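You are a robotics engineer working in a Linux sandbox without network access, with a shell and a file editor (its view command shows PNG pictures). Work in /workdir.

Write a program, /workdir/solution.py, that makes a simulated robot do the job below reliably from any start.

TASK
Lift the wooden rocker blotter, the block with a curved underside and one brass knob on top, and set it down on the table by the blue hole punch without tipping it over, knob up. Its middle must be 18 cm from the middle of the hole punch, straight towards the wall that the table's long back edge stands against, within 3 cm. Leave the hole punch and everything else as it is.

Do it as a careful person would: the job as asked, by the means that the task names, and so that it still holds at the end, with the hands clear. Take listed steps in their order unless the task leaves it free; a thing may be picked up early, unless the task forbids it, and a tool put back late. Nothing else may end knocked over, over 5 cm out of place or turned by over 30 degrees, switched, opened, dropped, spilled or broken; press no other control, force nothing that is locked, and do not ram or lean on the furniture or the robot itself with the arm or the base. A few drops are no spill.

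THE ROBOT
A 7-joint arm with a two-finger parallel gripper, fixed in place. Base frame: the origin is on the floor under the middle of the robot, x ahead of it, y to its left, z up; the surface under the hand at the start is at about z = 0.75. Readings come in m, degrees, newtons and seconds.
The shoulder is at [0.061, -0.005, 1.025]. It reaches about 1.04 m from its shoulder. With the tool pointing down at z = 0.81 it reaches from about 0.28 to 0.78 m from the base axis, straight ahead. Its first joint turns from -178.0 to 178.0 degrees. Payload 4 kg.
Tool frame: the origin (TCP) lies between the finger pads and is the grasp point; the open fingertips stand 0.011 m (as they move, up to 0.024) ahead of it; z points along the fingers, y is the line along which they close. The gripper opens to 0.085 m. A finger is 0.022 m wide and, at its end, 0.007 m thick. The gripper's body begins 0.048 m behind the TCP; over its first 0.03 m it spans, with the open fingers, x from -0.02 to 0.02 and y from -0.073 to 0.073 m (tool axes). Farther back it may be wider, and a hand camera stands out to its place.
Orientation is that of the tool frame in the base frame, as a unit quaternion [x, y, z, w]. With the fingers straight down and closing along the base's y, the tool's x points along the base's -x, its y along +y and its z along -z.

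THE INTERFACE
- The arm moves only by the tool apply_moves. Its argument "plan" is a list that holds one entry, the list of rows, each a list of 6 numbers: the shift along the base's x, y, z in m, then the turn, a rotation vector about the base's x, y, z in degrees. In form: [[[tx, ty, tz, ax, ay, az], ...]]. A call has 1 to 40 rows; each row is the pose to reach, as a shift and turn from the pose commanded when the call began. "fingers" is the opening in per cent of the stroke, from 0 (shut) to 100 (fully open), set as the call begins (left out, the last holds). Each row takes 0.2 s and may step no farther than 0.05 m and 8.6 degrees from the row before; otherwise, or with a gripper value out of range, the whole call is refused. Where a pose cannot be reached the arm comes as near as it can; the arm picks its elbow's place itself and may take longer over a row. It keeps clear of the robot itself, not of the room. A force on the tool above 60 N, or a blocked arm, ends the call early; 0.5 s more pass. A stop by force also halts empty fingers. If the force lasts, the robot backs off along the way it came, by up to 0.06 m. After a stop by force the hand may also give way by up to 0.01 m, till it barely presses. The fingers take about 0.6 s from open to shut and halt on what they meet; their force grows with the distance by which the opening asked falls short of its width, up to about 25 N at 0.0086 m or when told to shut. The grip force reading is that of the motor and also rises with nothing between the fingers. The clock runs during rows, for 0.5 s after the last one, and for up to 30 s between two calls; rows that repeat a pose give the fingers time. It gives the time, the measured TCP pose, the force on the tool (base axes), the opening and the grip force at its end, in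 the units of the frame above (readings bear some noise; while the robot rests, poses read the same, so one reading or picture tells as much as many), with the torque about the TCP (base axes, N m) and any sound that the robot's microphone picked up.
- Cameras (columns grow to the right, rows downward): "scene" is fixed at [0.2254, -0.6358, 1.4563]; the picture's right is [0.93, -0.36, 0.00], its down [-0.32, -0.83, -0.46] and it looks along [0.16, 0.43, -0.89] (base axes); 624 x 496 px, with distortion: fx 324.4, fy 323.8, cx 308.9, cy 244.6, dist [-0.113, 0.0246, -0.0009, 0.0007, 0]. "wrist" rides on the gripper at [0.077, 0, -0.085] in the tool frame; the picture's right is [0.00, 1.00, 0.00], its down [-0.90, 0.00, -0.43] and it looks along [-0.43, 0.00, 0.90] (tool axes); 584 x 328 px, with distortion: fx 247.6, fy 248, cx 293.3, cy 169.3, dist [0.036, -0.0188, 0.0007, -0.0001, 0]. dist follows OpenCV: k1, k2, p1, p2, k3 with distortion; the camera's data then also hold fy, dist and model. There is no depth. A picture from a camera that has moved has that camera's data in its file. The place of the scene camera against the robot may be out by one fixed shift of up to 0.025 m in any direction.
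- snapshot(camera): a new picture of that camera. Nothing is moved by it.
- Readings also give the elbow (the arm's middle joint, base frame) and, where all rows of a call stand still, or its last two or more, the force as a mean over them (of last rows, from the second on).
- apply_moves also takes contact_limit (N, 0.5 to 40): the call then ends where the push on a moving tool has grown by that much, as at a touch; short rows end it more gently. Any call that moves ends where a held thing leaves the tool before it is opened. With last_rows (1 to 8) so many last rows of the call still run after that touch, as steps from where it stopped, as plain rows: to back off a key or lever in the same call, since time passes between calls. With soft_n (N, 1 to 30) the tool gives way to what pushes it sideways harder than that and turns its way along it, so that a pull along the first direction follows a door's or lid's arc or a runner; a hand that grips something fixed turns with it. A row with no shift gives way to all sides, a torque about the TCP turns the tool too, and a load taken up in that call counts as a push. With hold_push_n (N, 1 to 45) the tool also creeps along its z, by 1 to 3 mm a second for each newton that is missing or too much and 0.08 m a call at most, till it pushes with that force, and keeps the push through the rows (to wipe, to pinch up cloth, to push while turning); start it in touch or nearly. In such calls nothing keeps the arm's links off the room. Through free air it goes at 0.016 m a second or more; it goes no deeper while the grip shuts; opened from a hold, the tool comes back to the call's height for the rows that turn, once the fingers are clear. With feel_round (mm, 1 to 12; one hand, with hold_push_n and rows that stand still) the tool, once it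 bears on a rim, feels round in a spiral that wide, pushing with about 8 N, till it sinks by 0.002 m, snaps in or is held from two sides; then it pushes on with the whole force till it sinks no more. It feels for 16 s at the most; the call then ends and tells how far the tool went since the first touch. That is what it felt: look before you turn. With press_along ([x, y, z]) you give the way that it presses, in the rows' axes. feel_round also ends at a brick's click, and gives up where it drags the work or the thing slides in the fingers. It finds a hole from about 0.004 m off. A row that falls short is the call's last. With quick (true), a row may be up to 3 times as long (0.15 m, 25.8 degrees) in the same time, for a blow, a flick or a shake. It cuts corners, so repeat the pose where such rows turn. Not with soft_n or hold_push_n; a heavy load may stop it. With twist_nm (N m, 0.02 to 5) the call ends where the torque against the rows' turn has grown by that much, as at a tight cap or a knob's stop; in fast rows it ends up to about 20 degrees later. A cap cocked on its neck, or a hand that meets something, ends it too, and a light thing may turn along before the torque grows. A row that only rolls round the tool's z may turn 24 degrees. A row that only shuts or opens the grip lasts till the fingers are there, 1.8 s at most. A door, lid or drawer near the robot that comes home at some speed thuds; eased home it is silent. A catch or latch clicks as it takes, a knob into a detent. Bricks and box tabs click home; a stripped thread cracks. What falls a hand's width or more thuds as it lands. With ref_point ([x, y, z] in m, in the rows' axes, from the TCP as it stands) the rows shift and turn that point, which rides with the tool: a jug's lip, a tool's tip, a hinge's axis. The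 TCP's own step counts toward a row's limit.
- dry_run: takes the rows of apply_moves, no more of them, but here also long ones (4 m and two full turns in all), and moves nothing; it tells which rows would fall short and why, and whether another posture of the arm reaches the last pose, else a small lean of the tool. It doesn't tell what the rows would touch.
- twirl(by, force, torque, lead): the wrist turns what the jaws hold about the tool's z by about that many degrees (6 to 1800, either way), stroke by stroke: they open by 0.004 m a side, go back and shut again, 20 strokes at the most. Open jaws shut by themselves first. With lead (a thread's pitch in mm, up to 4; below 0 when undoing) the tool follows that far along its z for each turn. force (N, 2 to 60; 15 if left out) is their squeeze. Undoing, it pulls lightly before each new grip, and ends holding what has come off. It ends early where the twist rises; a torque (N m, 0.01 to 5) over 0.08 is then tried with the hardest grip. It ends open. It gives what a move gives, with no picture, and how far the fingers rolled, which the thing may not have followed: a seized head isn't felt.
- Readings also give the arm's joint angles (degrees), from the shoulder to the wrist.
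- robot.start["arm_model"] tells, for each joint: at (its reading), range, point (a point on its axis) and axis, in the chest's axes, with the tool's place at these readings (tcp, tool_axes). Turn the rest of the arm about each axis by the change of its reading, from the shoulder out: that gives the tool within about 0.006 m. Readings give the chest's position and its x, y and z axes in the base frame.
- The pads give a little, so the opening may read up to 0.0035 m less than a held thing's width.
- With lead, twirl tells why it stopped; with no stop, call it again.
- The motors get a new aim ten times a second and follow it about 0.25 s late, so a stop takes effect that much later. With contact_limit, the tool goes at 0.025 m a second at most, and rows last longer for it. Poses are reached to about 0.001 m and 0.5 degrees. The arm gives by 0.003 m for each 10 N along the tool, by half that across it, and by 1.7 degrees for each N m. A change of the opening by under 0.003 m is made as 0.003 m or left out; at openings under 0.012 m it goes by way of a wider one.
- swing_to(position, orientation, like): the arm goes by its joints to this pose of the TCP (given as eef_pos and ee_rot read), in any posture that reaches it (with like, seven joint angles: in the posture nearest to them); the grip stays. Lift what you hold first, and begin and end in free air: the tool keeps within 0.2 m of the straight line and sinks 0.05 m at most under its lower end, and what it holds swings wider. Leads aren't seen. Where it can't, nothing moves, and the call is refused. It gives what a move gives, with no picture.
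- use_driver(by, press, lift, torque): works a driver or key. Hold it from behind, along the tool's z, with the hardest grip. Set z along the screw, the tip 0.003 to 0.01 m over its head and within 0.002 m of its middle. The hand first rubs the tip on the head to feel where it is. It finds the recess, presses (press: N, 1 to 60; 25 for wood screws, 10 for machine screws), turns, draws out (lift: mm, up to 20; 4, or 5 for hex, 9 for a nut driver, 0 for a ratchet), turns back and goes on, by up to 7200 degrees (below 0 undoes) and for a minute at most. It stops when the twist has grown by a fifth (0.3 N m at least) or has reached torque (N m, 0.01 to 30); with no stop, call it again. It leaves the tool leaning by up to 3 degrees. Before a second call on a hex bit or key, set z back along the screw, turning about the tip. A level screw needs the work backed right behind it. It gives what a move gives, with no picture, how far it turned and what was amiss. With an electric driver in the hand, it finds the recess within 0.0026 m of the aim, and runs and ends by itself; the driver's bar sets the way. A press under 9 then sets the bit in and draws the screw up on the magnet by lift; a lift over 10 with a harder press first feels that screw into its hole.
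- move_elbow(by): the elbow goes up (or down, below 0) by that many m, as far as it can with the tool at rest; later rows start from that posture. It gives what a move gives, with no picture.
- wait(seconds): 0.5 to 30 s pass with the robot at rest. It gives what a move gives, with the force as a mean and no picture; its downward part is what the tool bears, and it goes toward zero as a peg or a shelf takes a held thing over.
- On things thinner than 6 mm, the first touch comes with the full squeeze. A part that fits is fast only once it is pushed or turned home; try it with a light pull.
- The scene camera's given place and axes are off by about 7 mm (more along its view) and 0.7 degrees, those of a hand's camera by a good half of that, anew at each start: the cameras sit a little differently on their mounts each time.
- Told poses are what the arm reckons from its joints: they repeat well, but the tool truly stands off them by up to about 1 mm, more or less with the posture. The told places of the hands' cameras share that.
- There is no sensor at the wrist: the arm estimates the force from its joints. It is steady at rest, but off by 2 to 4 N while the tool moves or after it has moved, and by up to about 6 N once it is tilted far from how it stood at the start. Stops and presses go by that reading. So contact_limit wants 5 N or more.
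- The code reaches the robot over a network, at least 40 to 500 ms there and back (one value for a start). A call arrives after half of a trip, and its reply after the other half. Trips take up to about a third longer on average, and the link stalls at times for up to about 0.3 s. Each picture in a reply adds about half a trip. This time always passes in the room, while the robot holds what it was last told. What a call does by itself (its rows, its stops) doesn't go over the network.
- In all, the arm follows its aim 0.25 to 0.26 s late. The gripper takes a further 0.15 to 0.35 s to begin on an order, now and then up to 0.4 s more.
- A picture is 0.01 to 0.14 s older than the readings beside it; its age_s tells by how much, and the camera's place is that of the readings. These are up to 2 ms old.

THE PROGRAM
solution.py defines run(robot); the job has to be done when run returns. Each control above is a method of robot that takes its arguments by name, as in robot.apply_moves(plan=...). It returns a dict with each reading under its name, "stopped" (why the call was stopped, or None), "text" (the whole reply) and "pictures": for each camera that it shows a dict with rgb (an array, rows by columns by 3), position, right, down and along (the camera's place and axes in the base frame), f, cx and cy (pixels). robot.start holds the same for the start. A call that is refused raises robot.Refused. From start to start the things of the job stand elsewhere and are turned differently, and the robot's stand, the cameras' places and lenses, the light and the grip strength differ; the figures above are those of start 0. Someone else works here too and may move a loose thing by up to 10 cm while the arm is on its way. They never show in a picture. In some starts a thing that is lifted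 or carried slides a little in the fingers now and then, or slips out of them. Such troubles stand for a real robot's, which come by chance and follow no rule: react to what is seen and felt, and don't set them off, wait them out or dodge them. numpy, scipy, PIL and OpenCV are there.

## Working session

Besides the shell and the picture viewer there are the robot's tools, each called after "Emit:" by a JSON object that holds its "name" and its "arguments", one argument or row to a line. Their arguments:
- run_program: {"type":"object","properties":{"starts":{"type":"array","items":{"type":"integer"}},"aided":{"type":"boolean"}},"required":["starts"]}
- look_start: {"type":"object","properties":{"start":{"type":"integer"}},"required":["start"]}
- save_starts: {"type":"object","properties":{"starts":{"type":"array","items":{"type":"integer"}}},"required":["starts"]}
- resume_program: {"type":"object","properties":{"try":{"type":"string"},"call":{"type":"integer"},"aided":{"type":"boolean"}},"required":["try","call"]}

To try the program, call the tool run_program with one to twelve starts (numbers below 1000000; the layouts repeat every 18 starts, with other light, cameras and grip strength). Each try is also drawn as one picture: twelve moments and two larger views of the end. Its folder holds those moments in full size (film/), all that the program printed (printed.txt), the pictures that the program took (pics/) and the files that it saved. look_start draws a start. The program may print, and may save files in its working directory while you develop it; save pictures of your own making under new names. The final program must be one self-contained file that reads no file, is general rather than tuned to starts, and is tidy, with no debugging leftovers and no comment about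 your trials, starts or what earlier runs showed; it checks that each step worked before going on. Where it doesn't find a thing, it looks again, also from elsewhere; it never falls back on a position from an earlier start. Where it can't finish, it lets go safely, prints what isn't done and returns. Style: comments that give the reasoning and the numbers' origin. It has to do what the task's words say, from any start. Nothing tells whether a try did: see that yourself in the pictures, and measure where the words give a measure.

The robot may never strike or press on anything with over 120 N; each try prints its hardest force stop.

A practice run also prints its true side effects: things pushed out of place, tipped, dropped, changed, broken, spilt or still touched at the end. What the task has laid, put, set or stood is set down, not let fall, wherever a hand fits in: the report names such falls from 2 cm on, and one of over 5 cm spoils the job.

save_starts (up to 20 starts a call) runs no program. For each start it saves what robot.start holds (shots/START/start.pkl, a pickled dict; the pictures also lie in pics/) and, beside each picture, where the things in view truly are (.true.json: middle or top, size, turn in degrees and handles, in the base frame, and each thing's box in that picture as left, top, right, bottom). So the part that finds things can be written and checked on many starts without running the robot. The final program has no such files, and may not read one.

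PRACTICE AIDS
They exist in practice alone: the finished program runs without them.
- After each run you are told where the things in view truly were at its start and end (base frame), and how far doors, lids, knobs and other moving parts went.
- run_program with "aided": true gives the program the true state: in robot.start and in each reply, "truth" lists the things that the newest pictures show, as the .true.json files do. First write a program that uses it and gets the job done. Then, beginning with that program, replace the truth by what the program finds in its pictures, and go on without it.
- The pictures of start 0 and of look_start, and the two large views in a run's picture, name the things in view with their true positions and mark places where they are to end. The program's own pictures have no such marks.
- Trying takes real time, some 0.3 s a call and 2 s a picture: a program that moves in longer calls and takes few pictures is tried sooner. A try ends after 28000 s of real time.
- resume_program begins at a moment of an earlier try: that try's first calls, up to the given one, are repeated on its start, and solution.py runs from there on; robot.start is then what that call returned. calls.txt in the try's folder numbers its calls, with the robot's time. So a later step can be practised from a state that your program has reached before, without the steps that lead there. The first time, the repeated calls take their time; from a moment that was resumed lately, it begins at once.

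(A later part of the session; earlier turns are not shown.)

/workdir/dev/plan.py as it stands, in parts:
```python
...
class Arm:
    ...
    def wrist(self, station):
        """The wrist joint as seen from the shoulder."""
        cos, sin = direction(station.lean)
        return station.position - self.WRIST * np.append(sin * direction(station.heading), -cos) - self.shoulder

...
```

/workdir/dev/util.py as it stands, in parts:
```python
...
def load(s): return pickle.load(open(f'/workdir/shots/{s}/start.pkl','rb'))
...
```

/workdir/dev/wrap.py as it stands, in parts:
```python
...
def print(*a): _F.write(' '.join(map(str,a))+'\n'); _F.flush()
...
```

```bash
cd /workdir/dev; cat vision.py obs.py wrap.py
```

```text
# ---------------------------------------------------------------- seeing

MAP_STEP = 0.0025       # about one pixel from the survey height
MAP_XY = grid(np.arange(0.0, 1.4, MAP_STEP), np.arange(-1.0, 1.0, MAP_STEP))


class View:
    """One picture, in which colours are looked up by points of the base frame."""

    def __init__(self, picture, from_hand):
        self.camera = picture
        self.from_hand = from_hand
        self.rgb = cv2.GaussianBlur(picture["rgb"].astype(np.float32), (0, 0), 0.7)

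    def tint(self, weights):
        return self.rgb @ np.float32(weights)

    def sample(self, image, points):
        """The image's values at points (n, m, 3); NaN where they are out of sight."""
        cam = self.camera
        axes = np.float32([cam["right"], cam["down"], cam["along"]])
        x, y, depth = np.tensordot(axes, np.float32(points - cam["position"]), (1, 2))
        depth = np.maximum(depth, 1e-3)
        x, y = x / depth, y / depth
        k1, k2, p1, p2, k3 = map(float, cam.get("dist", np.zeros(5)))
        r2 = x * x + y * y
        radial = 1 + r2 * (k1 + r2 * (k2 + r2 * k3))
        u = cam["cx"] + cam["f"] * (x * radial + 2 * p1 * x * y + p2 * (r2 + 2 * x * x))
        v = cam["cy"] + cam.get("fy", cam["f"]) * (y * radial + p1 * (r2 + 2 * y * y) + 2 * p2 * x * y)
        hidden = r2 > 2.5           # far outside the picture the lens model folds back
        if self.from_hand:
            # The open fingers fill both lower corners, up to these ray slopes.
            hidden |= ((y > np.maximum(0.09, 0.55 * abs(x) - 0.21))
                       & (abs(x) > 0.26 + 0.3 * np.maximum(y - 0.3, 0)))
        u, v = (np.where(hidden, -9, part).astype(np.float32) for part in (u, v))
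        return cv2.remap(image, u, v, cv2.INTER_LINEAR, borderValue=(np.nan,) * 3)

    def colours(self, points, pose):
        """The colours (n, 3) at those of a thing's own points that are in sight."""
        colours = self.sample(self.rgb, on_table(np.reshape(points, (-1, 3)), [pose]))[0]
        return colours[np.isfinite(colours[:, 0])]

    def from_above(self, image, height):
        """The image as a map of the level plane this high above the table."""
        return self.sample(image, np.dstack([MAP_XY, np.full(MAP_XY.shape[:2], TABLE + height)]))


def blur(image, sigma):
    """Gaussian blur of a map (sigma in m) that skips and keeps its NaNs."""
    seen = np.isfinite(image)
    total, weight = (cv2.GaussianBlur(part.astype(np.float32), (0, 0), sigma / MAP_STEP)
                     for part in (np.where(seen, image, 0), seen))
    return np.where(seen, total / np.maximum(weight, 1e-6), np.nan)


def peaks(image, count, near):
    """The places of a map's strongest positive peaks, at least 3 cm apart."""
    image = np.nan_to_num(image)
    tops = (image == ndimage.maximum_filter(image, int(0.06 / MAP_STEP))) & (image > 0)
    if near is not None:            # a thing may have been moved by 0.1 m since
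        tops &= np.linalg.norm(MAP_XY - near[:2], axis=-1) < 0.16
    return MAP_XY[tops][np.argsort(-image[tops])[:count]]


def rectangle(x0, x1, half_width, height):
    """Points on a rectangle's four sides (4, 10, 3) and their inward normals.

    The corners are left out, as they are rounded.
    """
    t = np.linspace(-0.8, 0.8, 10)
    one, middle, half = np.ones_like(t), (x0 + x1) / 2, (x1 - x0) / 2
    x = middle + half * np.array([one, -one, t, t])
    y = half_width * np.array([t, t, one, -one])
    inward = np.array([[-1, 0, 0], [1, 0, 0], [0, -1, 0], [0, 1, 0]], float)
    return np.stack([x, y, height(x)], -1), np.repeat(inward[:, None], len(t), 1)


def side_contrasts(view, image, outline, poses):
    """For each pose and side: by how much the image is higher inside than outside.

    Also gives the share of each side that is in sight. Comparing at several
    distances makes the contrast peak where the side lies on the edge.
    """
    points, inward = outline
    across = np.array([0.0015, 0.003, 0.005])[:, None, None, None] * inward
    inner, outer = (view.sample(image, on_table((points + sign * across).reshape(-1, 3), poses))
                    for sign in (1, -1))
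    step = (inner - outer).reshape(len(poses), *across.shape[:3])
    seen = np.isfinite(step)
    return np.nansum(step, (1, 3)) / np.maximum(seen.sum((1, 3)), 1), seen.mean((1, 3))


def fit_outline(view, image, outline, place, reach, yaws):
    """The pose within reach of the place at which the outline fits the image best."""
    def best(poses):
        poses = poses.reshape(-1, 3)
        contrast, seen = side_contrasts(view, image, outline, poses)
        # The root favours some contrast on every side over much on a single one.
        return poses[np.argmax((np.sign(contrast) * np.sqrt(abs(contrast)) * seen).sum(1))]

    shifts = np.arange(-reach, reach + 1e-6, 0.005)
    pose = best(grid(place[0] + shifts, place[1] + shifts, yaws))
    steps = np.linspace(-1, 1, 5)
    for size in (1.0, 0.5, 0.2):
        pose = best(pose + size * grid(0.004 * steps, 0.004 * steps, 6 * steps))
    contrast, seen = side_contrasts(view, image, outline, pose[None])
    return pose, contrast[0], seen[0] > 0.45


# Tints are differences of channels, which white glare does not change.
RED, BLUE, YELLOW = (1, -0.5, -0.5), (-1, 0, 1), (-1, 2, -1)

BLOTTER_OUTLINE = rectangle(-HALF_LENGTH, HALF_LENGTH, HALF_WIDTH, lambda x: BLOCK_TOP + 0 * x)
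BLOTTER_WOOD = grid([-0.05, -0.042, -0.034, 0.034, 0.042, 0.05], np.linspace(-0.022, 0.022, 7), [BLOCK_TOP])
BLOTTER_BRASS = grid([-0.005, 0, 0.005], [-0.005, 0, 0.005], [KNOB_HEIGHT])

# The lever is bluer than the table round it, and than the pad within it.
PUNCH_OUTLINE = tuple(np.concatenate([lever, sign * pad]) for lever, pad, sign in zip(
    rectangle(*LEVER, lever_height), rectangle(*LEVER_PAD, lever_height), (1, -1)))
PUNCH_PLATE, PUNCH_PAD = ([[x, y, lever_height(x)] for x in xs for y in np.linspace(-0.036, 0.036, 9)]
                          for xs in ((-0.038, -0.026, -0.014, -0.002), (0.019, 0.026, 0.033)))


def find_blotter(view, near=None):
    """The pose of the upright blotter, or None.

    Every yellow spot is tried as the knob. Round it there has to be an evenly
    orange block of the right size, redder than the ground on all four sides.
    Limits are shares of the block's own redness, so the light does not matter.
    """
    yellow = view.from_above(view.tint(YELLOW), KNOB_HEIGHT)
    redness, best, best_edge = view.tint(RED), None, 0.15
    for knob in peaks(blur(yellow, 0.006) - blur(yellow, 0.014), 12, near):
        pose, contrast, seen = fit_outline(view, redness, BLOTTER_OUTLINE, knob, 0.005, np.arange(0, 180, 6))
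        wood, brass = view.colours(BLOTTER_WOOD, pose), view.colours(BLOTTER_BRASS, pose)
        if not (seen.all() and len(wood) and len(brass)):
            continue
        colour = np.median(wood, 0)
        red = max(colour @ RED, 1)
        edge = np.sort(contrast)[:2].mean() / red
        DEBUG.append(('b',pose,edge,red,(colour[1]-colour[2])/red,np.percentile(wood @ RED, 10)/red,(np.median(brass, 0) - colour) @ YELLOW / red,contrast.min()/red))
        if (red > 12 and edge > best_edge and contrast.min() > 0.08 * red
                and 0.25 < (colour[1] - colour[2]) / red < 0.9
                and np.percentile(wood @ RED, 10) > 0.35 * red
                and (np.median(brass, 0) - colour) @ YELLOW > 0.35 * red):
            best, best_edge = pose, edge
    return best


def find_punch(view, near=None):
    """The pose of the hole punch, or None.

    Every blue patch is tried as the lever: an evenly steel-blue plate of the
    right size with a darker grey pad across one end. An ink pad's lid, for one,
    is a purer blue round a bright label.
    """
    blueness, best, best_edge = view.tint(BLUE), None, 0.18
    patches = view.from_above(blueness, lever_height(0))
    for patch in peaks(blur(patches, 0.025) - blur(patches, 0.06) - 3, 6, near):
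        pose, contrast, seen = fit_outline(view, blueness, PUNCH_OUTLINE, patch, 0.035, np.arange(0, 360, 12))
        plate, pad = view.colours(PUNCH_PLATE, pose), view.colours(PUNCH_PAD, pose)
        if not (seen.all() and len(plate) and len(pad)):
            continue
        colour = np.median(plate, 0)
        blue = max(colour @ BLUE, 1)
        # The weakest three sides do not count: the lever may hide in its own blue base there.
        edge = np.sort(contrast)[3:6].mean() / blue
        DEBUG.append(('p',pose,edge,blue,(colour[1]-colour[0])/blue,np.percentile(plate @ BLUE, 10)/blue,np.percentile(abs(pad @ BLUE),90)/blue,np.percentile(pad[:,2],90)/colour[2]))
        if (blue > 12 and edge > best_edge
                and 0.3 < (colour[1] - colour[0]) / blue < 0.75
                and np.percentile(plate @ BLUE, 10) > 0.2 * blue
                and np.percentile(abs(pad @ BLUE), 90) < 0.5 * blue
                and 0.2 < np.percentile(pad[:, 2], 90) / colour[2] < 0.85):
            best, best_edge = pose, edge
    return best


def find_wall(view):
    """The table's long back edge as [(its length in sight, the wall's bearing)], or [].

    That edge is the longest straight line, facing the robot's side, along which
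    brown wood ends. The lines of paper sheets are far shorter than 0.4 m.
    """
    brown = blur(view.from_above(view.tint(RED) / (view.rgb.mean(-1) + 20), 0.0), 0.005)
    brown[np.linalg.norm(MAP_XY - view.camera["position"][:2], axis=-1) > 1.1] = np.nan
    fall = -np.nan_to_num(np.stack(np.gradient(brown), -1))
    strength = np.linalg.norm(fall, axis=-1)
    edge = strength > 0.03 * np.nanpercentile(brown, 80)
    edge &= strength >= ndimage.maximum_filter1d(strength, 9, axis=0)
    places, normals = MAP_XY[edge], fall[edge] / strength[edge, None]
    lines = []
    for angle in np.arange(-45, 45, 0.25):
        offsets = places[normals @ direction(angle) > 0.9] @ direction(angle)
        counts = np.histogram(offsets, np.arange(0, 1.5, MAP_STEP))[0]
        longest = np.convolve(counts, [0.5, 1, 1, 0.5]).max() * MAP_STEP / direction(angle)[0]
        lines.append((longest, angle))
    return [line for line in [max(lines)] if line[0] > 0.4]


def map_clutter(views, known):
    """For each place of the map, its distance from other things and the table's rim.

    Clutter is what no view shows as table wood or as flat white paper, which
    also rules out glare and shadows, as they move from view to view. The poses
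    of the job's own things are left out.
    """
    seen, wood, paper = np.zeros((3, *MAP_XY.shape[:2]), bool)
    for view in views:
        rgb = view.from_above(cv2.GaussianBlur(view.rgb, (0, 0), 1), 0.0)
        level, red = rgb.mean(-1) + 10, rgb @ RED
        brownish = red > 0.1 * level
        if not brownish.any():
            continue
        table = np.median(rgb[brownish], 0)
        # Wood differs from the table's own colour only in brightness and in glare.
        off_hue = abs(rgb @ np.cross(table, np.ones(3))) / np.linalg.norm(table - table.mean())
        wood |= (off_hue < 0.15 * level) & (red > 0.15 * level * (table @ RED) / (table.mean() + 10))
        paper |= (level > 1.8 * (table.mean() + 10)) & (np.ptp(rgb, axis=-1) < 0.25 * level)
        seen |= np.isfinite(level)
    # White beyond the wood's outline is wall or floor.
    outline = cv2.convexHull(cv2.findNonZero(np.uint8(ndimage.binary_opening(wood, np.ones((12, 12))))))
    clear = wood | (paper & (cv2.fillConvexPoly(np.zeros(wood.shape, np.uint8), outline, 1) > 0))
    for pose in known:
        clear |= np.linalg.norm(MAP_XY - pose[:2], axis=-1) < 0.085
    clutter = ndimage.binary_opening(seen & ~clear, np.ones((3, 3)))
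    return ndimage.distance_transform_edt(~clutter) * MAP_STEP




# ---- development wrapper
import time as _t, pickle as _p
_F=open('log.txt','w')
def print(*a): _F.write(' '.join(map(str,a))+'\n'); _F.flush()
np.set_printoptions(precision=3,suppress=True,linewidth=200)
def _trace(owner,name,show):
    f=owner[name] if isinstance(owner,dict) else getattr(owner,name)
    def g(*a,**k):
        t=_t.process_time(); r=f(*a,**k); print('  '+name,show(a,r),'cpu %.1f'%(_t.process_time()-t)); return r
    if isinstance(owner,dict): owner[name]=g
    else: setattr(owner,name,g)
for _n in ('find_punch','find_blotter','find_wall'): _trace(globals(),_n,lambda a,r:r)
_trace(Job,'choose_plan',lambda a,r:(round(r[0].cost,2),r[0].hold.fingers,r[1],len(r[0].path),'head %.0f %.0f lean %.0f'%(r[0].path[0].heading,r[0].path[-1].heading,r[0].path[0].lean)))
_trace(Job,'lower',lambda a,r:round(r,4)); _trace(Job,'measure',lambda a,r:round(r,4)); _trace(Job,'punch_has_moved',lambda a,r:r)
class _R:
    def __init__(s,r): s.r=r; s.start=r.start; s.Refused=r.Refused
    def __getattr__(s,n):
        def g(**k):
            try: q=getattr(s.r,n)(**k)
            except s.Refused as e: print(n,'REFUSED',e); raise
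            if 'eef_pos' in q: print(n[:5],q['t'],q['eef_pos'],'o',q['opening'],q['gripper_force'],'F',q['force'],'J',np.round(q['joint angles']).astype(int),{a:b for a,b in k.items() if a in('fingers','contact_limit')},(q['stopped'] or '')[:70],[(t['centre'],t['yaw'],t['tilt']) for t in q.get('truth',[]) if t['name']=='rocker blotter'] or '')
            elif n=='dry_run' and 'every row' not in q['text']: print(n,q['text'][:200])
            return q
        return g
_run=run
def run(robot): _run(_R(robot))
```

```bash
cd /workdir/runs; ls 007_start27; cut -c1-230 007_start27/log.txt; cat 007_start27/printed.txt
```

```text
calls.txt
film
film.png
log.txt
pics
printed.txt
solution.py
swing 6.3 [0.3881, -0.0907, 1.1559] o 0.0853 0.0 F [2.0, -1.9, -2.8] J [-26 -21  -5 112  -6  54   7] {}  
apply 7.4 [0.3892, -0.0905, 1.1569] o 0.0853 0.2 F [-0.3, -2.1, -3.1] J [-26 -21  -6 112  -6  54   7] {'fingers': 100}  
  find_wall [] cpu 0.2
  find_punch [ 0.538 -0.313 -0.6  ] cpu 2.4
  find_blotter [ 0.433 -0.606 91.5  ] cpu 0.2
apply 12.6 [0.5522, -0.0895, 1.1579] o 0.0853 0.1 F [1.7, -0.6, -3.5] J [-21  -6  -9 116  -8  16   8] {'fingers': 100}  
  find_wall [(np.float64(1.137510828283242), np.float64(0.25))] cpu 0.1
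apply 16.2 [0.2526, -0.2841, 1.1559] o 0.0853 0.0 F [2.1, -0.7, -2.9] J [-29 -23  16 113  14  55 -15] {'fingers': 100}  
  find_wall [] cpu 0.1
apply 20.5 [0.5668, -0.3126, 1.0108] o 0.0853 0.0 F [0.3, -2.1, -1.7] J [-26  28  23  83 -34  56  60] {'fingers': 100}  
  find_punch [ 0.535 -0.312  0.   ] cpu 0.6
  find_blotter None cpu 0.1
apply 24.6 [0.4463, -0.6285, 1.009] o 0.0853 0.0 F [0.5, -1.5, -1.4] J [-42  47  41  54 -37  63  19] {'fingers': 100}  
  find_blotter [ 0.433 -0.608 91.5  ] cpu 0.2
  measure 0.4097 cpu 1.0
  choose_plan (np.float64(0.8), 100, True, 16, 'head -88 -58 lean 10') cpu 0.5
apply 28.1 [0.4334, -0.6053, 0.9414] o 0.0853 0.0 F [1.3, -0.9, -0.6] J [-44  60  47  37 -36  83 -19] {'fingers': 100}  
apply 29.9 [0.4325, -0.6063, 0.8397] o 0.0853 0.1 F [1.3, -0.4, -0.3] J [-41  65  47  48 -39  71 -15] {}  
  find_blotter [ 0.432 -0.611 91.5  ] cpu 0.2
apply 34.3 [0.4322, -0.6095, 0.7754] o 0.0853 0.1 F [1.0, -0.6, -1.4] J [-41  69  44  50 -40  64 -14] {'contact_limit': 8}  
  find_punch [ 0.524 -0.318  2.4  ] cpu 1.3
  find_punch [ 0.525 -0.318  0.9  ] cpu 1.3
  punch_has_moved False cpu 2.6
apply 39.6 [0.4321, -0.6096, 0.7758] o 0.0577 30.7 F [0.4, -0.8, -1.2] J [-41  69  44  50 -40  64 -14] {'fingers': 0}  
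apply 41.0 [0.4332, -0.6099, 0.8181] o 0.0577 30.4 F [0.0, -0.7, -3.7] J [-41  66  47  49 -41  68 -14] {}  
apply 43.1 [0.575, -0.5016, 0.8168] o 0.0 24.4 F [0.9, -2.6, -3.6] J [-28  67  44  46 -37  69 -19] {} stopped in row 7: the held thing left the tool; the commanded pose is  
The blotter slipped or the arm was stopped; looking for it again.
wait 44.5 [0.5754, -0.5015, 0.8171] o 0.0 24.8 F [0.9, -1.8, -2.5] J [-28  67  44  46 -38  69 -18] {}  
apply 46.7 [0.5749, -0.5012, 0.9392] o 0.0 25.4 F [0.5, -1.4, -2.4] J [-32  61  45  32 -34  85 -23] {}  
apply 49.9 [0.5628, -0.3114, 1.0108] o 0.0853 0.1 F [1.3, -2.3, -2.4] J [-26  27  22  85 -34  55  61] {'fingers': 100}  
  find_punch [ 0.535 -0.312  0.   ] cpu 0.6
  find_blotter None cpu 0.2
apply 53.7 [0.5941, -0.5213, 1.0095] o 0.0853 0.0 F [0.7, -0.1, -2.5] J [-30  48  38  51 -35  64  17] {'fingers': 100}  
  find_blotter [ 0.543 -0.548 98.1  ] cpu 0.3
  measure 0.2924 cpu 1.1
  choose_plan (np.float64(0.67), 100, True, 12, 'head -82 -82 lean 15') cpu 0.4
apply 57.4 [0.5435, -0.5452, 0.9416] o 0.0853 0.0 F [0.8, -0.6, -0.5] J [-32  59  47  39 -33  77 -23] {'fingers': 100}  
apply 59.1 [0.5433, -0.5447, 0.8404] o 0.0853 0.1 F [2.2, -1.1, 0.0] J [-29  64  46  49 -36  65 -20] {}  
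  find_blotter [ 0.544 -0.551 97.5  ] cpu 0.2
apply 63.5 [0.543, -0.5479, 0.7758] o 0.0853 0.0 F [1.3, 0.2, -1.0] J [-30  69  44  51 -38  59 -20] {'contact_limit': 8}  
  find_punch [ 0.525 -0.318  2.1  ] cpu 0.8
  punch_has_moved False cpu 0.8
apply 67.2 [0.5433, -0.5482, 0.7765] o 0.058 30.8 F [0.2, 0.6, 2.0] J [-30  69  45  51 -38  59 -20] {'fingers': 0}  
apply 68.7 [0.5432, -0.5477, 0.8168] o 0.058 31.2 F [-0.7, -1.6, -2.1] J [-30  66  46  49 -37  63 -21] {}  
apply 70.8 [0.6541, -0.4434, 0.8181] o 0.0036 0.0 F [1.3, -0.9, -1.6] J [-19  70  49  41 -37  69 -36] {} stopped in row 6: the held thing left the tool; the commanded pose is  
The blotter slipped or the arm was stopped; looking for it again.
wait 72.2 [0.6541, -0.4436, 0.8182] o 0.0 25.1 F [0.2, -0.5, -2.5] J [-19  70  49  41 -37  69 -36] {}  
apply 74.2 [0.6507, -0.442, 0.9393] o 0.0 24.5 F [1.5, -1.3, -1.9] J [-22  64  49  28 -33  85 -39] {}  
apply 77.5 [0.5625, -0.3112, 1.0111] o 0.0853 0.0 F [1.4, -1.3, -1.8] J [-26  27  23  85 -34  55  61] {'fingers': 100}  
  find_punch [ 0.535 -0.312  0.   ] cpu 0.6
  find_blotter [ 0.62 -0.5  96.9 ] cpu 0.2
  measure 0.2117 cpu 0.8
  choose_plan (np.float64(0.56), 100, True, 9, 'head -83 -83 lean 15') cpu 0.5
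apply 82.9 [0.6138, -0.4937, 0.94] o 0.0853 0.1 F [1.2, -2.5, -1.0] J [-28  64  48  28 -34  84 -35] {'fingers': 100}  
apply 84.7 [0.6202, -0.4972, 0.8412] o 0.0853 0.1 F [0.3, -0.7, 0.9] J [-25  69  49  37 -37  72 -32] {}  
  find_blotter [ 0.621 -0.507 96.9  ] cpu 0.1
apply 89.2 [0.62, -0.5043, 0.7749] o 0.0853 0.1 F [1.4, -0.3, -2.2] J [-26  74  47  39 -37  66 -32] {'contact_limit': 8}  
  find_punch [ 0.525 -0.319  2.4  ] cpu 1.0
  punch_has_moved False cpu 1.0
apply 92.8 [0.62, -0.5044, 0.7751] o 0.0577 31.0 F [0.9, -0.8, -2.0] J [-26  74  47  39 -37  66 -32] {'fingers': 0}  
apply 94.3 [0.6216, -0.5038, 0.8188] o 0.0577 30.5 F [0.4, -0.1, -2.8] J [-26  71  47  35 -36  72 -34] {}  
apply 96.7 [0.7036, -0.3674, 0.818] o 0.0036 0.0 F [1.8, -0.7, -2.3] J [-12  71  49  36 -35  73 -46] {} stopped in row 7: the held thing left the tool; the commanded pose is  
The blotter slipped or the arm was stopped; looking for it again.
wait 98.0 [0.7036, -0.3674, 0.8181] o 0.0 24.6 F [1.0, -2.0, -1.3] J [-12  71  49  36 -35  73 -46] {}  
apply 100.1 [0.6921, -0.3628, 0.9396] o 0.0 23.6 F [0.4, -1.0, -2.9] J [-15  64  49  28 -32  86 -47] {}  
apply 103.4 [0.5631, -0.3115, 1.0104] o 0.0853 0.1 F [0.1, -1.0, -2.1] J [-26  27  22  85 -34  55  61] {'fingers': 100}  
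  find_punch [ 0.535 -0.312  0.   ] cpu 0.6
  find_blotter [ 0.681 -0.418 89.4  ] cpu 0.2
  measure 0.1118 cpu 0.8
  choose_plan (np.float64(0.7), 100, True, 5, 'head -91 -91 lean 20') cpu 0.1
apply 108.8 [0.6734, -0.4098, 0.9397] o 0.0853 0.0 F [-0.5, -1.0, -0.8] J [-16  65  54  28 -32  85 -52] {'fingers': 100}  
apply 110.7 [0.6805, -0.4129, 0.8415] o 0.0853 0.0 F [1.1, -1.8, -2.0] J [-13  71  54  37 -34  73 -51] {}  
  find_blotter [ 0.683 -0.426 89.1  ] cpu 0.2
  choose_plan (np.float64(0.65), 100, True, 5, 'head -91 -91 lean 20') cpu 0.2
apply 113.8 [0.6738, -0.4105, 0.9403] o 0.0853 0.2 F [1.9, -0.4, -2.5] J [-16  65  54  29 -32  84 -52] {}  
apply 114.9 [0.6712, -0.4147, 0.9402] o 0.0853 0.1 F [0.9, -0.8, -1.7] J [-17  65  54  27 -32  85 -52] {'fingers': 100}  
apply 116.5 [0.6819, -0.4223, 0.8424] o 0.0853 0.0 F [0.6, 0.3, -1.5] J [-16  72  52  32 -32  75 -53] {}  
  find_blotter [ 0.682 -0.426 89.4  ] cpu 0.2
apply 121.1 [0.6823, -0.4221, 0.7751] o 0.0853 0.1 F [0.1, -1.0, -1.3] J [-14  76  53  37 -35  68 -52] {'contact_limit': 8}  
  find_punch [ 0.525 -0.318  0.   ] cpu 1.0
  punch_has_moved False cpu 1.0
apply 124.7 [0.6823, -0.4219, 0.776] o 0.058 30.4 F [1.0, 1.1, -2.3] J [-14  76  53  38 -35  67 -52] {'fingers': 0}  
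apply 126.2 [0.6822, -0.4221, 0.8179] o 0.058 30.4 F [2.0, -0.9, -2.7] J [-14  73  53  35 -34  72 -52] {}  
apply 127.8 [0.7145, -0.3071, 0.8182] o 0.058 30.4 F [2.5, 0.0, -4.4] J [ -2  71  55  42 -34  72 -59] {}  
apply 129.9 [0.7156, -0.3064, 0.7918] o 0.058 30.9 F [-0.9, -0.6, -2.1] J [ -2  73  54  43 -34  69 -59] {'contact_limit': 8}  
apply 133.3 [0.7149, -0.3069, 0.7759] o 0.058 31.1 F [1.2, -0.4, 0.1] J [ -2  74  53  43 -35  68 -59] {'contact_limit': 6} stopped in row 13: the force on the tool changed by as much as was ask 
  lower -0.0007 cpu 0.0
apply 134.9 [0.7149, -0.3069, 0.7759] o 0.0853 0.0 F [1.6, -0.7, -0.6] J [ -2  74  53  43 -35  68 -59] {'fingers': 100}  
apply 137.2 [0.7131, -0.3065, 0.9398] o 0.0853 0.1 F [1.6, 0.4, -2.2] J [ -7  65  54  28 -30  87 -61] {}  
apply 141.0 [0.5624, -0.312, 1.0104] o 0.0853 0.0 F [1.7, -2.5, -1.9] J [-26  27  21  85 -34  55  61] {'fingers': 100}  
  find_punch [ 0.535 -0.312  0.   ] cpu 0.7
  find_blotter [ 0.717 -0.3   91.5  ] cpu 0.3
  measure 0.0109 cpu 0.9
Done: the blotter stands knob up, 1.1 cm from its place as the camera measures it.
```

```bash
cd /workdir/runs; for s in 18 22 25 30; do echo == $s; grep -E "stopped|slipped|measure|choose_plan|lower|Done|Not done|wait|REFUSED|dry_run" 007_start$s/log.txt | cut -c1-200; done
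```

```text
== 18
swing_to REFUSED it found no way there; nothing moved
  measure 0.4817 cpu 0.9
  choose_plan (np.float64(0.55), 100, True, 18, 'head -89 -89 lean 10') cpu 0.5
  measure 0.4888 cpu 0.9
  choose_plan (np.float64(0.57), 100, True, 18, 'head -90 -90 lean 10') cpu 0.5
apply 72.2 [0.2454, -0.613, 0.8169] o 0.0373 2.8 F [-0.1, 1.8, 0.5] J [ 82 -62 126  73  58  63 -53] {} stopped in row 3: the held thing left the tool; the commanded pose is  
The blotter slipped or the arm was stopped; looking for it again.
wait 73.5 [0.2453, -0.613, 0.817] o 0.0239 45.3 F [0.0, 1.6, 0.8] J [ 82 -62 126  73  58  63 -53] {}  
apply 74.9 [0.2454, -0.6135, 0.817] o 0.0239 44.7 F [0.1, 1.7, -0.4] J [ 82 -62 126  73  58  63 -53] {'contact_limit': 8} stopped in row 3: the force on the tool changed by as much as was aske 
apply 76.5 [0.2452, -0.6138, 0.817] o 0.0239 44.4 F [-0.7, 1.8, -0.5] J [ 82 -62 126  73  59  63 -53] {'contact_limit': 6} stopped in row 4: the force on the tool changed by as much as was aske 
  lower 0.0414 cpu 0.0
  measure 0.4852 cpu 0.7
  choose_plan (np.float64(0.57), 100, True, 18, 'head -92 -92 lean 10') cpu 0.4
apply 101.5 [0.3538, -0.5362, 0.8174] o 0.0 27.3 F [0.1, 0.5, -1.0] J [ 92 -60 124  80  62  63 -71] {} stopped in row 6: the held thing left the tool; the commanded pose is  
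The blotter slipped or the arm was stopped; looking for it again.
wait 102.7 [0.3537, -0.5363, 0.8174] o 0.0 33.6 F [0.4, 1.0, -2.0] J [ 92 -60 124  80  61  63 -71] {}  
  measure 0.3896 cpu 1.0
  choose_plan (np.float64(0.52), 100, True, 15, 'head -104 -104 lean 10') cpu 0.3
apply 133.7 [0.5947, -0.2665, 0.7789] o 0.0575 44.4 F [-1.3, 2.2, 0.0] J [ 132  -64  128   75   62   69 -118] {'contact_limit': 6} stopped in row 9: the force on the tool changed by as much as was ask
apply 135.2 [0.5948, -0.2664, 0.7789] o 0.0575 45.1 F [-1.3, 2.2, 0.5] J [ 133  -64  128   75   62   70 -118] {'contact_limit': 6} stopped in row 4: the force on the tool changed by as much as was ask
  lower 0.0033 cpu 0.0
  measure 0.0082 cpu 0.9
Done: the blotter stands knob up, 0.8 cm from its place as the camera measures it.
== 22
swing_to REFUSED it found no way there; nothing moved
  measure 0.4158 cpu 1.1
  choose_plan (np.float64(0.49), 100, True, 16, 'head -89 -89 lean 10') cpu 0.4
apply 41.5 [0.4151, -0.488, 0.8173] o 0.0464 0.0 F [3.2, 0.8, -0.9] J [-28  54  45  80 -37  53 -12] {} stopped in row 3: the held thing left the tool; the commanded pose is  
The blotter slipped or the arm was stopped; looking for it again.
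wait 42.8 [0.415, -0.4881, 0.8177] o 0.0236 42.9 F [1.4, 1.4, -0.1] J [-28  53  45  80 -37  53 -12] {}  
apply 44.2 [0.4151, -0.4883, 0.8177] o 0.0236 42.6 F [2.8, 1.1, 0.6] J [-28  53  44  80 -37  53 -12] {'contact_limit': 8} stopped in row 3: the force on the tool changed by as much as was aske 
apply 45.8 [0.4148, -0.4887, 0.8177] o 0.0236 43.1 F [1.2, 0.3, -0.3] J [-28  53  44  80 -37  53 -12] {'contact_limit': 6} stopped in row 4: the force on the tool changed by as much as was aske 
  lower 0.0421 cpu 0.0
  measure 0.4178 cpu 0.9
  choose_plan (np.float64(0.52), 100, True, 16, 'head -94 -79 lean 10') cpu 0.4
apply 80.1 [0.6627, -0.1551, 0.776] o 0.058 43.0 F [0.3, -1.1, 0.7] J [ 12  62  48  72 -39  58 -44] {'contact_limit': 6} stopped in row 11: the force on the tool changed by as much as was ask 
  lower 0.0004 cpu 0.0
  measure 0.0046 cpu 0.8
Done: the blotter stands knob up, 0.5 cm from its place as the camera measures it.
== 25
  measure 0.5658 cpu 1.0
  choose_plan (np.float64(0.64), 100, True, 21, 'head -88 -88 lean 10') cpu 0.4
apply 40.1 [0.3936, -0.4334, 0.8177] o 0.0316 3.2 F [0.0, -0.3, 1.4] J [-20  49  48  94 -41  47  -6] {} stopped in row 6: the held thing left the tool; the commanded pose is  
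The blotter slipped or the arm was stopped; looking for it again.
wait 41.3 [0.3936, -0.4334, 0.8177] o 0.0 22.4 F [-0.1, -0.5, 1.3] J [-20  49  48  94 -41  47  -6] {}  
  measure 0.4623 cpu 1.1
  choose_plan (np.float64(0.53), 100, True, 17, 'head -88 -88 lean 10') cpu 0.4
apply 64.6 [0.3623, -0.4749, 0.8215] o 0.0228 30.7 F [-0.4, -1.2, 2.5] J [-24  53  55  90 -47  53   3] {} stopped in row 1: the held thing left the tool; the commanded pose is  
The blotter slipped or the arm was stopped; looking for it again.
wait 65.8 [0.3624, -0.475, 0.8216] o 0.0228 30.7 F [-0.4, -1.2, 2.4] J [-24  53  55  90 -47  52   3] {}  
apply 67.0 [0.3629, -0.4761, 0.8238] o 0.0211 30.5 F [0.5, -1.2, 2.5] J [-24  52  55  91 -47  52   3] {'contact_limit': 8} stopped in row 3: the force on the tool changed by as much as was aske 
apply 68.4 [0.364, -0.4761, 0.8275] o 0.0 20.9 F [0.7, -0.5, 4.7] J [-24  51  54  91 -48  52   4] {'contact_limit': 6} stopped in row 3: the force on the tool changed by as much as was aske 
  lower 0.0519 cpu 0.0
  measure 0.4661 cpu 1.0
  choose_plan (np.float64(0.54), 100, True, 17, 'head -83 -83 lean 10') cpu 0.4
apply 102.1 [0.6274, -0.102, 0.7774] o 0.058 30.7 F [1.1, -0.5, 2.2] J [ 25  64  61  83 -52  60 -41] {'contact_limit': 6} stopped in row 10: the force on the tool changed by as much as was ask 
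  lower 0.0018 cpu 0.0
  measure 0.0016 cpu 0.8
Done: the blotter stands knob up, 0.2 cm from its place as the camera measures it.
== 30
  measure 0.6179 cpu 0.9
  choose_plan (np.float64(1.12), 100, True, 23, 'head -89 -14 lean 20') cpu 0.5
  choose_plan (np.float64(1.05), 100, True, 23, 'head -88 -13 lean 20') cpu 0.6
apply 57.1 [0.8439, -0.08, 0.7774] o 0.0576 34.0 F [-0.7, -0.9, 1.7] J [-3 68  7 44 -5 48 -6] {'contact_limit': 6} stopped in row 12: the force on the tool changed by as much as was ask 
  lower 0.0008 cpu 0.0
  measure 0.0051 cpu 0.8
Done: the blotter stands knob up, 0.5 cm from its place as the camera measures it.
```

View /workdir/runs/007_start27/film.png

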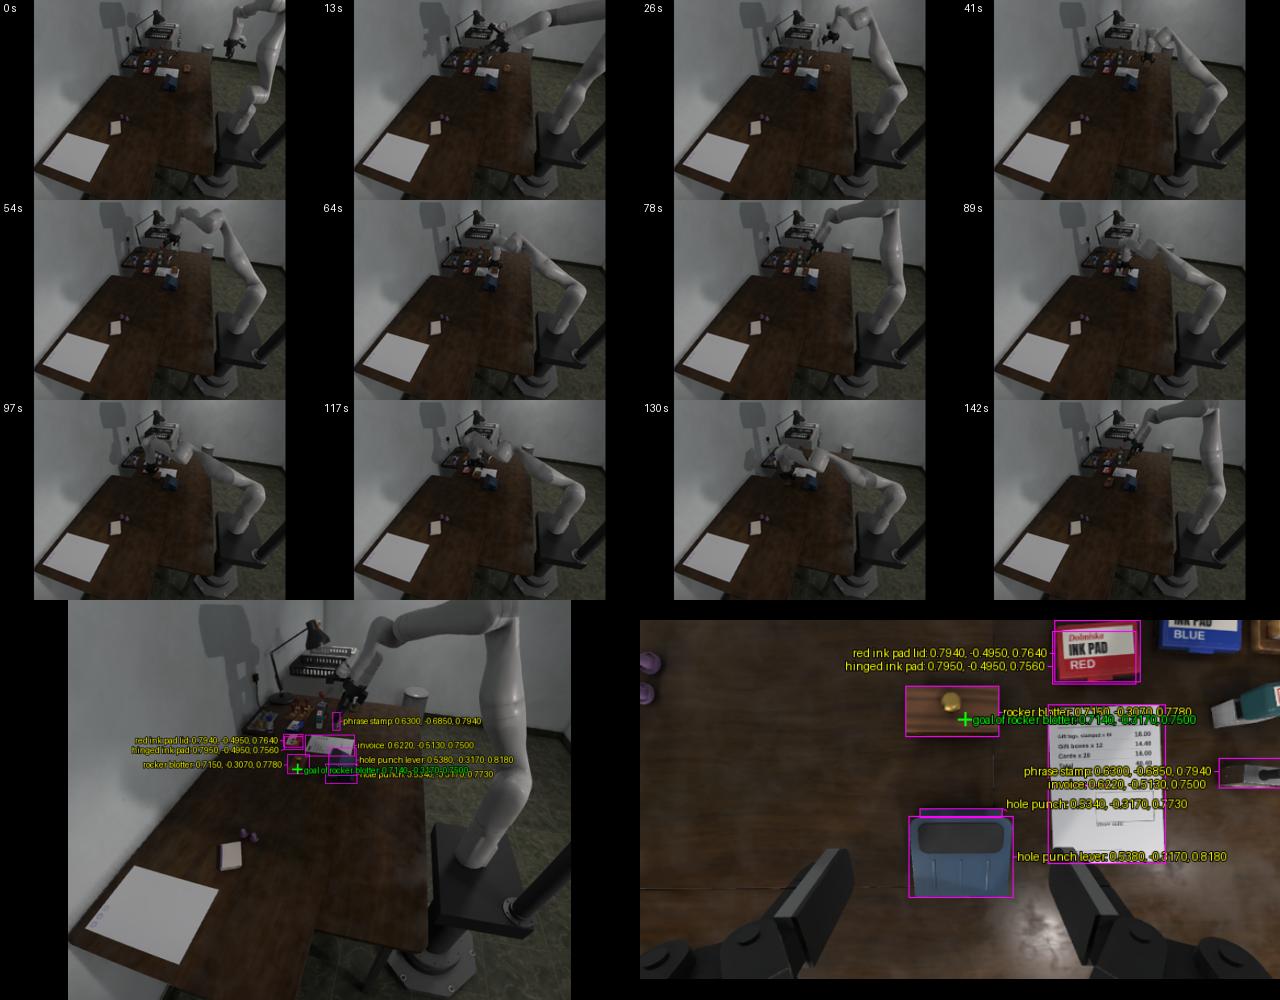

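```bash
cd /workdir/runs; cut -c1-210 007_start18/log.txt | head -60; echo; cut -c1-210 007_start22/log.txt | head -12; head -5 007_start18/calls.txt | cut -c1-400
```

```text
swing_to REFUSED it found no way there; nothing moved
swing 5.8 [0.3901, -0.0931, 1.1564] o 0.0851 0.0 F [-0.2, 0.0, -0.9] J [ 42 -28  29 113  32  62 -34] {}  
apply 6.8 [0.39, -0.0932, 1.1564] o 0.0851 0.1 F [-0.5, 0.1, -1.2] J [ 42 -28  29 113  32  62 -35] {'fingers': 100}  
  find_wall [] cpu 0.2
  find_punch None cpu 2.6
  find_blotter None cpu 0.2
apply 12.1 [0.5528, -0.0906, 1.158] o 0.0851 0.1 F [-0.6, -1.0, -0.1] J [ 44 -12  46 118  40  19 -36] {'fingers': 100}  
  find_wall [(np.float64(1.1325), np.float64(0.0))] cpu 0.1
  find_punch None cpu 2.6
  find_blotter None cpu 0.3
apply 17.9 [0.2542, -0.2864, 1.1564] o 0.0851 0.1 F [-0.1, 1.9, -0.3] J [ 19 -34  34 113  42  70 -46] {'fingers': 100}  
  find_wall [] cpu 0.1
  find_punch None cpu 2.5
  find_blotter [ 0.317 -0.658 90.9  ] cpu 0.2
apply 22.7 [0.114, -0.3345, 1.1576] o 0.0851 0.1 F [-0.7, 1.3, -0.1] J [  6 -36  38 109  44  81 -50] {'fingers': 100}  
  find_wall [] cpu 0.1
  find_punch None cpu 2.6
apply 27.4 [0.2903, -0.4063, 1.1609] o 0.0851 0.0 F [-1.3, 2.4, 0.1] J [ 50 -25  79  89  37  74 -30] {'fingers': 100}  
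  find_wall [] cpu 0.1
  find_punch None cpu 2.7
apply 32.8 [0.2564, -0.1451, 1.16] o 0.0851 0.0 F [-0.3, 1.3, -0.6] J [ 26 -36  20 111  29  84 -41] {'fingers': 100}  
  find_wall [] cpu 0.1
  find_punch [  0.412  -0.262 348.6  ] cpu 2.6
apply 39.6 [0.4402, -0.2627, 1.0092] o 0.0851 0.0 F [0.2, 1.2, -0.8] J [ 75 -44  84 108  45  56  -2] {'fingers': 100}  
  find_punch [ 0.414 -0.268  0.   ] cpu 0.6
  find_blotter None cpu 0.1
apply 43.6 [0.3267, -0.6833, 1.0105] o 0.0851 0.0 F [-2.2, 1.5, 0.4] J [ 87 -54 118  56  55  67 -24] {'fingers': 100}  
  find_blotter [ 0.318 -0.663 90.9  ] cpu 0.2
  measure 0.4817 cpu 0.9
  choose_plan (np.float64(0.55), 100, True, 18, 'head -89 -89 lean 10') cpu 0.5
apply 46.5 [0.3184, -0.6603, 0.9402] o 0.0851 0.0 F [-0.6, 2.6, -0.9] J [ 97 -62 125  40  52  84 -38] {'fingers': 100}  
apply 48.0 [0.3167, -0.6611, 0.841] o 0.0851 0.1 F [0.2, 2.7, 0.3] J [ 94 -67 126  51  56  73 -44] {}  
  find_blotter None cpu 0.2
apply 50.3 [0.3161, -0.6611, 0.94] o 0.0851 0.1 F [-0.8, 0.7, -1.2] J [ 96 -62 123  40  53  84 -38] {}  
apply 53.8 [0.4416, -0.2676, 1.0098] o 0.0851 0.0 F [-1.0, 0.3, 0.5] J [ 75 -45  82 108  48  57  -4] {'fingers': 100}  
  find_punch [ 0.414 -0.268  0.   ] cpu 0.5
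  find_blotter None cpu 0.1
apply 58.4 [0.3282, -0.6881, 1.0105] o 0.0851 0.1 F [-2.2, 0.9, -0.2] J [ 87 -55 116  54  57  69 -23] {'fingers': 100}  
  find_blotter [ 0.245 -0.611 90.   ] cpu 0.3
  measure 0.4888 cpu 0.9
  choose_plan (np.float64(0.57), 100, True, 18, 'head -90 -90 lean 10') cpu 0.5
apply 61.2 [0.2443, -0.6086, 0.9406] o 0.0851 0.1 F [-1.6, 2.4, -1.7] J [ 81 -53 121  66  51  75 -46] {'fingers': 100}  
apply 63.5 [0.245, -0.609, 0.8393] o 0.0851 0.0 F [-0.6, 3.7, 0.2] J [ 82 -60 125  73  57  65 -51] {}  
  find_blotter [ 0.245 -0.615 89.1  ] cpu 0.2
apply 67.6 [0.2449, -0.6123, 0.7758] o 0.0851 0.1 F [0.3, 2.6, -1.4] J [ 82 -64 128  75  61  58 -55] {'contact_limit': 8}  
  find_punch [ 0.412 -0.31  -1.5  ] cpu 0.5
  find_punch None cpu 0.1
  punch_has_moved False cpu 0.6
apply 70.5 [0.2445, -0.6123, 0.7763] o 0.0575 44.6 F [-0.5, 2.0, -0.5] J [ 82 -64 128  75  61  58 -55] {'fingers': 0}  
apply 72.2 [0.2454, -0.613, 0.8169] o 0.0373 2.8 F [-0.1, 1.8, 0.5] J [ 82 -62 126  73  58  63 -53] {} stopped in row 3: the held thing left the tool; the commanded pose is  
The blotter slipped or the arm was stopped; looking for it again.
wait 73.5 [0.2453, -0.613, 0.817] o 0.0239 45.3 F [0.0, 1.6, 0.8] J [ 82 -62 126  73  58  63 -53] {}  
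apply 74.9 [0.2454, -0.6135, 0.817] o 0.0239 44.7 F [0.1, 1.7, -0.4] J [ 82 -62 126  73  58  63 -53] {'contact_limit': 8} stopped in row 3: the force on the tool changed by as much as was aske 
apply 76.5 [0.2452, -0.6138, 0.817] o 0.0239 44.4 F [-0.7, 1.8, -0.5] J [ 82 -62 126  73  59  63 -53] {'contact_limit': 6} stopped in row 4: the force on the tool changed by as much as was aske 
  lower 0.0414 cpu 0.0
apply 77.8 [0.2456, -0.6126, 0.8169] o 0.0492 0.2 F [-0.6, 0.8, -0.6] J [ 82 -62 125  73  58  63 -53] {'fingers': 58}  
apply 79.8 [0.2454, -0.6125, 0.9399] o 0.0492 0.1 F [0.2, 3.2, -0.8] J [ 82 -54 120  64  52  77 -46] {}  
apply 83.5 [0.4408, -0.2682, 1.0101] o 0.0851 0.0 F [-0.5, 0.4, -1.1] J [ 76 -48  81 107  50  60  -6] {'fingers': 100}  
  find_punch [ 0.413 -0.268  0.   ] cpu 0.4
  find_blotter None cpu 0.1

swing_to REFUSED it found no way there; nothing moved
swing 8.1 [0.3918, -0.0943, 1.1561] o 0.0852 0.0 F [2.8, 0.7, 0.5] J [-21 -20  -2 112  -3  53   5] {}  
apply 9.1 [0.3901, -0.0941, 1.1561] o 0.0852 0.1 F [1.7, 1.7, 0.3] J [-21 -21  -2 112  -3  53   5] {'fingers': 100}  
  find_wall [] cpu 0.1
  find_punch [ 0.483 -0.154  0.   ] cpu 2.3
  find_blotter [ 0.414 -0.488 90.   ] cpu 0.2
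apply 14.0 [0.5555, -0.0926, 1.1582] o 0.0852 0.0 F [2.5, 1.2, -1.6] J [-16  -6  -4 116  -6  16   7] {'fingers': 100}  
  find_wall [(np.float64(1.1475436949476332), np.float64(-0.5))] cpu 0.1
apply 17.3 [0.2551, -0.2873, 1.1567] o 0.0852 0.0 F [3.2, 0.9, -1.5] J [-29 -22  16 113  14  54 -14] {'fingers': 100}  
  find_wall [] cpu 0.1
apply 22.1 [0.5107, -0.155, 1.0099] o 0.0852 0.0 F [4.5, 1.0, 0.1] J [ -8  11  22 108 -24  42  43] {'fingers': 100}  
  find_punch [ 0.484 -0.155  0.   ] cpu 0.7
1 5.8 s swing_to
2 6.8 s apply_moves
3 7.0 s snapshot
4 12.1 s apply_moves
5 12.3 s snapshot
```

```bash
cd /workdir/dev; cat util.py tp.py; python3 - <<'E'
import pickle,glob,json
for s in range(18):
    d=pickle.load(open(f'/workdir/shots/{s}/start.pkl','rb'))
    tr=[]
    for f in glob.glob(f'/workdir/shots/{s}/**/*.true.json',recursive=True):
        j=json.load(open(f))
        tr+= j if isinstance(j,list) else j.get('things',[])
    g=lambda n:[t['centre'][:2] for t in tr if t['name']==n][:1]
    print(s,d['eef_pos'],d['joint angles'],d['chest position'],g('rocker blotter'),g('hole punch'))
E
```

```text
import json,pickle,numpy as np,cv2
def load(s): return pickle.load(open(f'/workdir/shots/{s}/start.pkl','rb'))
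def truth(s):
    T={}
    for c in ('scene','wrist'):
        for t in json.load(open(f'/workdir/shots/{s}/pics/000_{c}.true.json'))['things']: T[t['name']]=t
    return T
def proj(c,P):
    P=np.asarray(P,float); d=P-np.asarray(c['position'])
    z=d@np.asarray(c['along']); x=d@np.asarray(c['right'])/z; y=d@np.asarray(c['down'])/z
    k1,k2,p1,p2,k3=c['dist']; r2=x*x+y*y; k=1+r2*(k1+r2*(k2+r2*k3))
    u=c['cx']+c['f']*(x*k+2*p1*x*y+p2*(r2+2*x*x)); v=c['cy']+c['fy']*(y*k+p1*(r2+2*y*y)+2*p2*x*y)
    bad=(z<=0)|(r2>3)
    return np.stack([np.where(bad,-1e4,u),np.where(bad,-1e4,v)],-1)
def ortho(c,x0,x1,y0,y1,res,z=0.75):
    X,Y=np.meshgrid(np.arange(x1,x0,-res),np.arange(y1,y0,-res),indexing='ij')
    uv=proj(c,np.stack([X,Y,np.full_like(X,z)],-1)).astype(np.float32)
    return cv2.remap(c['rgb'],uv[...,0],uv[...,1],cv2.INTER_LINEAR)
def gam(im,g=0.6): return (255*(im/255.)**g).astype(np.uint8)
import time,pickle
from util import load
exec(open('clean.py').read())
print(orientation(-30,20).as_matrix().round(2))
class R: start=load(0)
arm=Arm(R)
S=pickle.load(open(f'../runs/005_start11/shots.pkl','rb')); V=[View(x['cam'],True) for x in S[:3]]
cl=map_clutter(V,[np.array([0.565,-0.444]),np.array([0.591,-0.288])])
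for b,p in (([0.565,-0.444,90],[0.591,-0.288,0]),([0.539,-0.226,90],[0.687,-0.196,0]),([0.312,-0.667,90],[0.416,-0.276,0]),([0.33,-0.76,80],[0.687,-0.167,0]),([0.4,-0.4,90],[0.76,-0.167,0]),([0.59,-0.226,90],[0.687,-0.196,0])):
    b=np.array(b);p=np.array(p);t=time.time(); P=carrying_plans(BY_SIDES,b,[p[:2]+[0.18,0]],p,cl,arm)
    print(round(time.time()-t,1),len(P),[(round(q.cost,2),len(q.path),q.path[0].heading.round(),q.path[-1].heading.round(),q.path[0].lean) for q in P[:2]].__repr__().replace('np.float64',''))
0 [0.4767, -0.1633, 1.0527] [9.3, 22.7, 46.5, 82.9, -16.5, 81.4, -142.7] [-0.0, -0.0, 1.0248] [[0.312, -0.667]] [[0.416, -0.276]]
1 [0.2556, -0.3563, 0.9899] [-58.9, 16.4, 3.2, 97.8, -1.0, 65.8, -117.6] [0.0, -0.0, 1.0247] [[0.38, -0.497]] [[0.469, -0.091]]
2 [0.1418, -0.4829, 0.9869] [-80.2, 27.3, 0.6, 81.7, -0.3, 71.1, -99.2] [0.0002, -0.0001, 1.0247] [[0.402, -0.392]] []
3 [0.2403, -0.4133, 1.0739] [-52.7, 19.5, 20.5, 78.3, -6.8, 83.3, -107.0] [0.0001, -0.0001, 1.0248] [[0.408, -0.313]] []
4 [0.2442, -0.3898, 1.0791] [-64.6, 16.4, 0.5, 80.8, -0.1, 82.7, -115.0] [-0.0002, -0.0001, 1.0248] [[0.417, -0.489]] []
5 [0.5097, 0.1547, 1.028] [-7.0, 29.9, -43.3, 78.3, 20.3, 79.7, 143.9] [0.0002, 0.0001, 1.0248] [[0.36, -0.282]] [[0.58, 0.041]]
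6 [0.5381, -0.0776, 1.033] [16.4, 28.0, 42.4, 78.1, -18.7, 80.9, -154.5] [0.0001, -0.0001, 1.0247] [[0.406, -0.491]] [[0.613, -0.093]]
7 [0.2007, -0.4139, 0.9936] [-70.3, 20.1, 1.5, 91.7, -0.5, 68.2, -108.1] [0.0, -0.0, 1.0248] [[0.289, -0.554]] []
8 [0.542, 0.0412, 1.0071] [-25.4, 35.1, -53.4, 79.3, 28.0, 79.3, 151.9] [-0.0001, -0.0, 1.0249] [[0.539, -0.226]] [[0.687, -0.196]]
9 [0.5094, -0.1903, 1.0164] [0.1, 28.3, 37.9, 79.5, -17.3, 77.9, -142.0] [-0.0001, -0.0002, 1.0247] [[0.428, -0.609]] [[0.534, -0.317]]
10 [0.4719, -0.0952, 1.0623] [12.5, 17.0, 35.3, 85.9, -9.8, 80.2, -156.8] [-0.0002, -0.0001, 1.0246] [[0.354, -0.527]] [[0.687, -0.167]]
11 [0.4599, -0.0105, 1.0619] [125.4, -43.7, 80.3, 90.7, 43.2, 96.1, 137.0] [0.0001, 0.0, 1.025] [[0.565, -0.444]] [[0.591, -0.288]]
12 [0.3015, -0.4116, 1.0319] [-50.7, 23.9, 13.9, 79.0, -5.6, 77.7, -115.3] [0.0001, 0.0002, 1.0247] [[0.382, -0.477]] []
13 [0.2101, -0.4091, 1.0717] [-70.3, 17.2, -0.3, 81.1, 0.1, 81.6, -110.1] [-0.0002, 0.0001, 1.0248] [[0.333, -0.442]] [[0.434, -0.223]]
14 [0.4239, 0.1787, 1.0853] [2.7, 15.4, -31.2, 83.6, 7.9, 83.2, 146.0] [-0.0001, -0.0, 1.0249] [[0.506, -0.415]] []
15 [0.5034, -0.1364, 1.0316] [11.5, 25.5, 44.8, 82.7, -18.0, 79.1, -146.2] [-0.0001, -0.0001, 1.0248] [[0.512, -0.554]] [[0.539, -0.146]]
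16 [0.3173, -0.3824, 1.0262] [-55.8, 21.8, 0.6, 82.8, -0.3, 75.3, -123.5] [0.0, 0.0001, 1.0247] [[0.45, -0.501]] [[0.542, -0.243]]
17 [0.1763, -0.4242, 1.0734] [-67.7, 17.7, 10.1, 80.2, -3.1, 82.4, -102.3] [-0.0001, -0.0001, 1.0248] [[0.502, -0.393]] []
```

```bash
cd /workdir/runs/007_start18; ls pics | head -40; python3 - <<'E'
import cv2,glob,numpy as np
fs=sorted(glob.glob('pics/*wrist.png'))
print(fs[:12])
ims=[cv2.imread(f) for f in fs[:8]]
m=np.vstack([np.hstack(ims[i:i+2]) for i in range(0,8,2)])
cv2.imwrite('/workdir/dev/m0.png',m)
E
```

```text
000_scene.json
000_scene.png
000_wrist.json
000_wrist.png
005_wrist.json
005_wrist.png
008_wrist.json
008_wrist.png
011_wrist.json
011_wrist.png
013_wrist.json
013_wrist.png
016_wrist.json
016_wrist.png
019_wrist.json
019_wrist.png
022_wrist.json
022_wrist.png
024_wrist.json
024_wrist.png
029_wrist.json
029_wrist.png
033_wrist.json
033_wrist.png
036_wrist.json
036_wrist.png
041_wrist.json
041_wrist.png
043_scene.json
043_scene.png
054_wrist.json
054_wrist.png
057_wrist.json
057_wrist.png
061_wrist.json
061_wrist.png
064_scene.json
064_scene.png
073_wrist.json
073_wrist.png
['pics/000_wrist.png', 'pics/005_wrist.png', 'pics/008_wrist.png', 'pics/011_wrist.png', 'pics/013_wrist.png', 'pics/016_wrist.png', 'pics/019_wrist.png', 'pics/022_wrist.png', 'pics/024_wrist.png', 'pics/029_wrist.png', 'pics/033_wrist.png', 'pics/036_wrist.png']
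```

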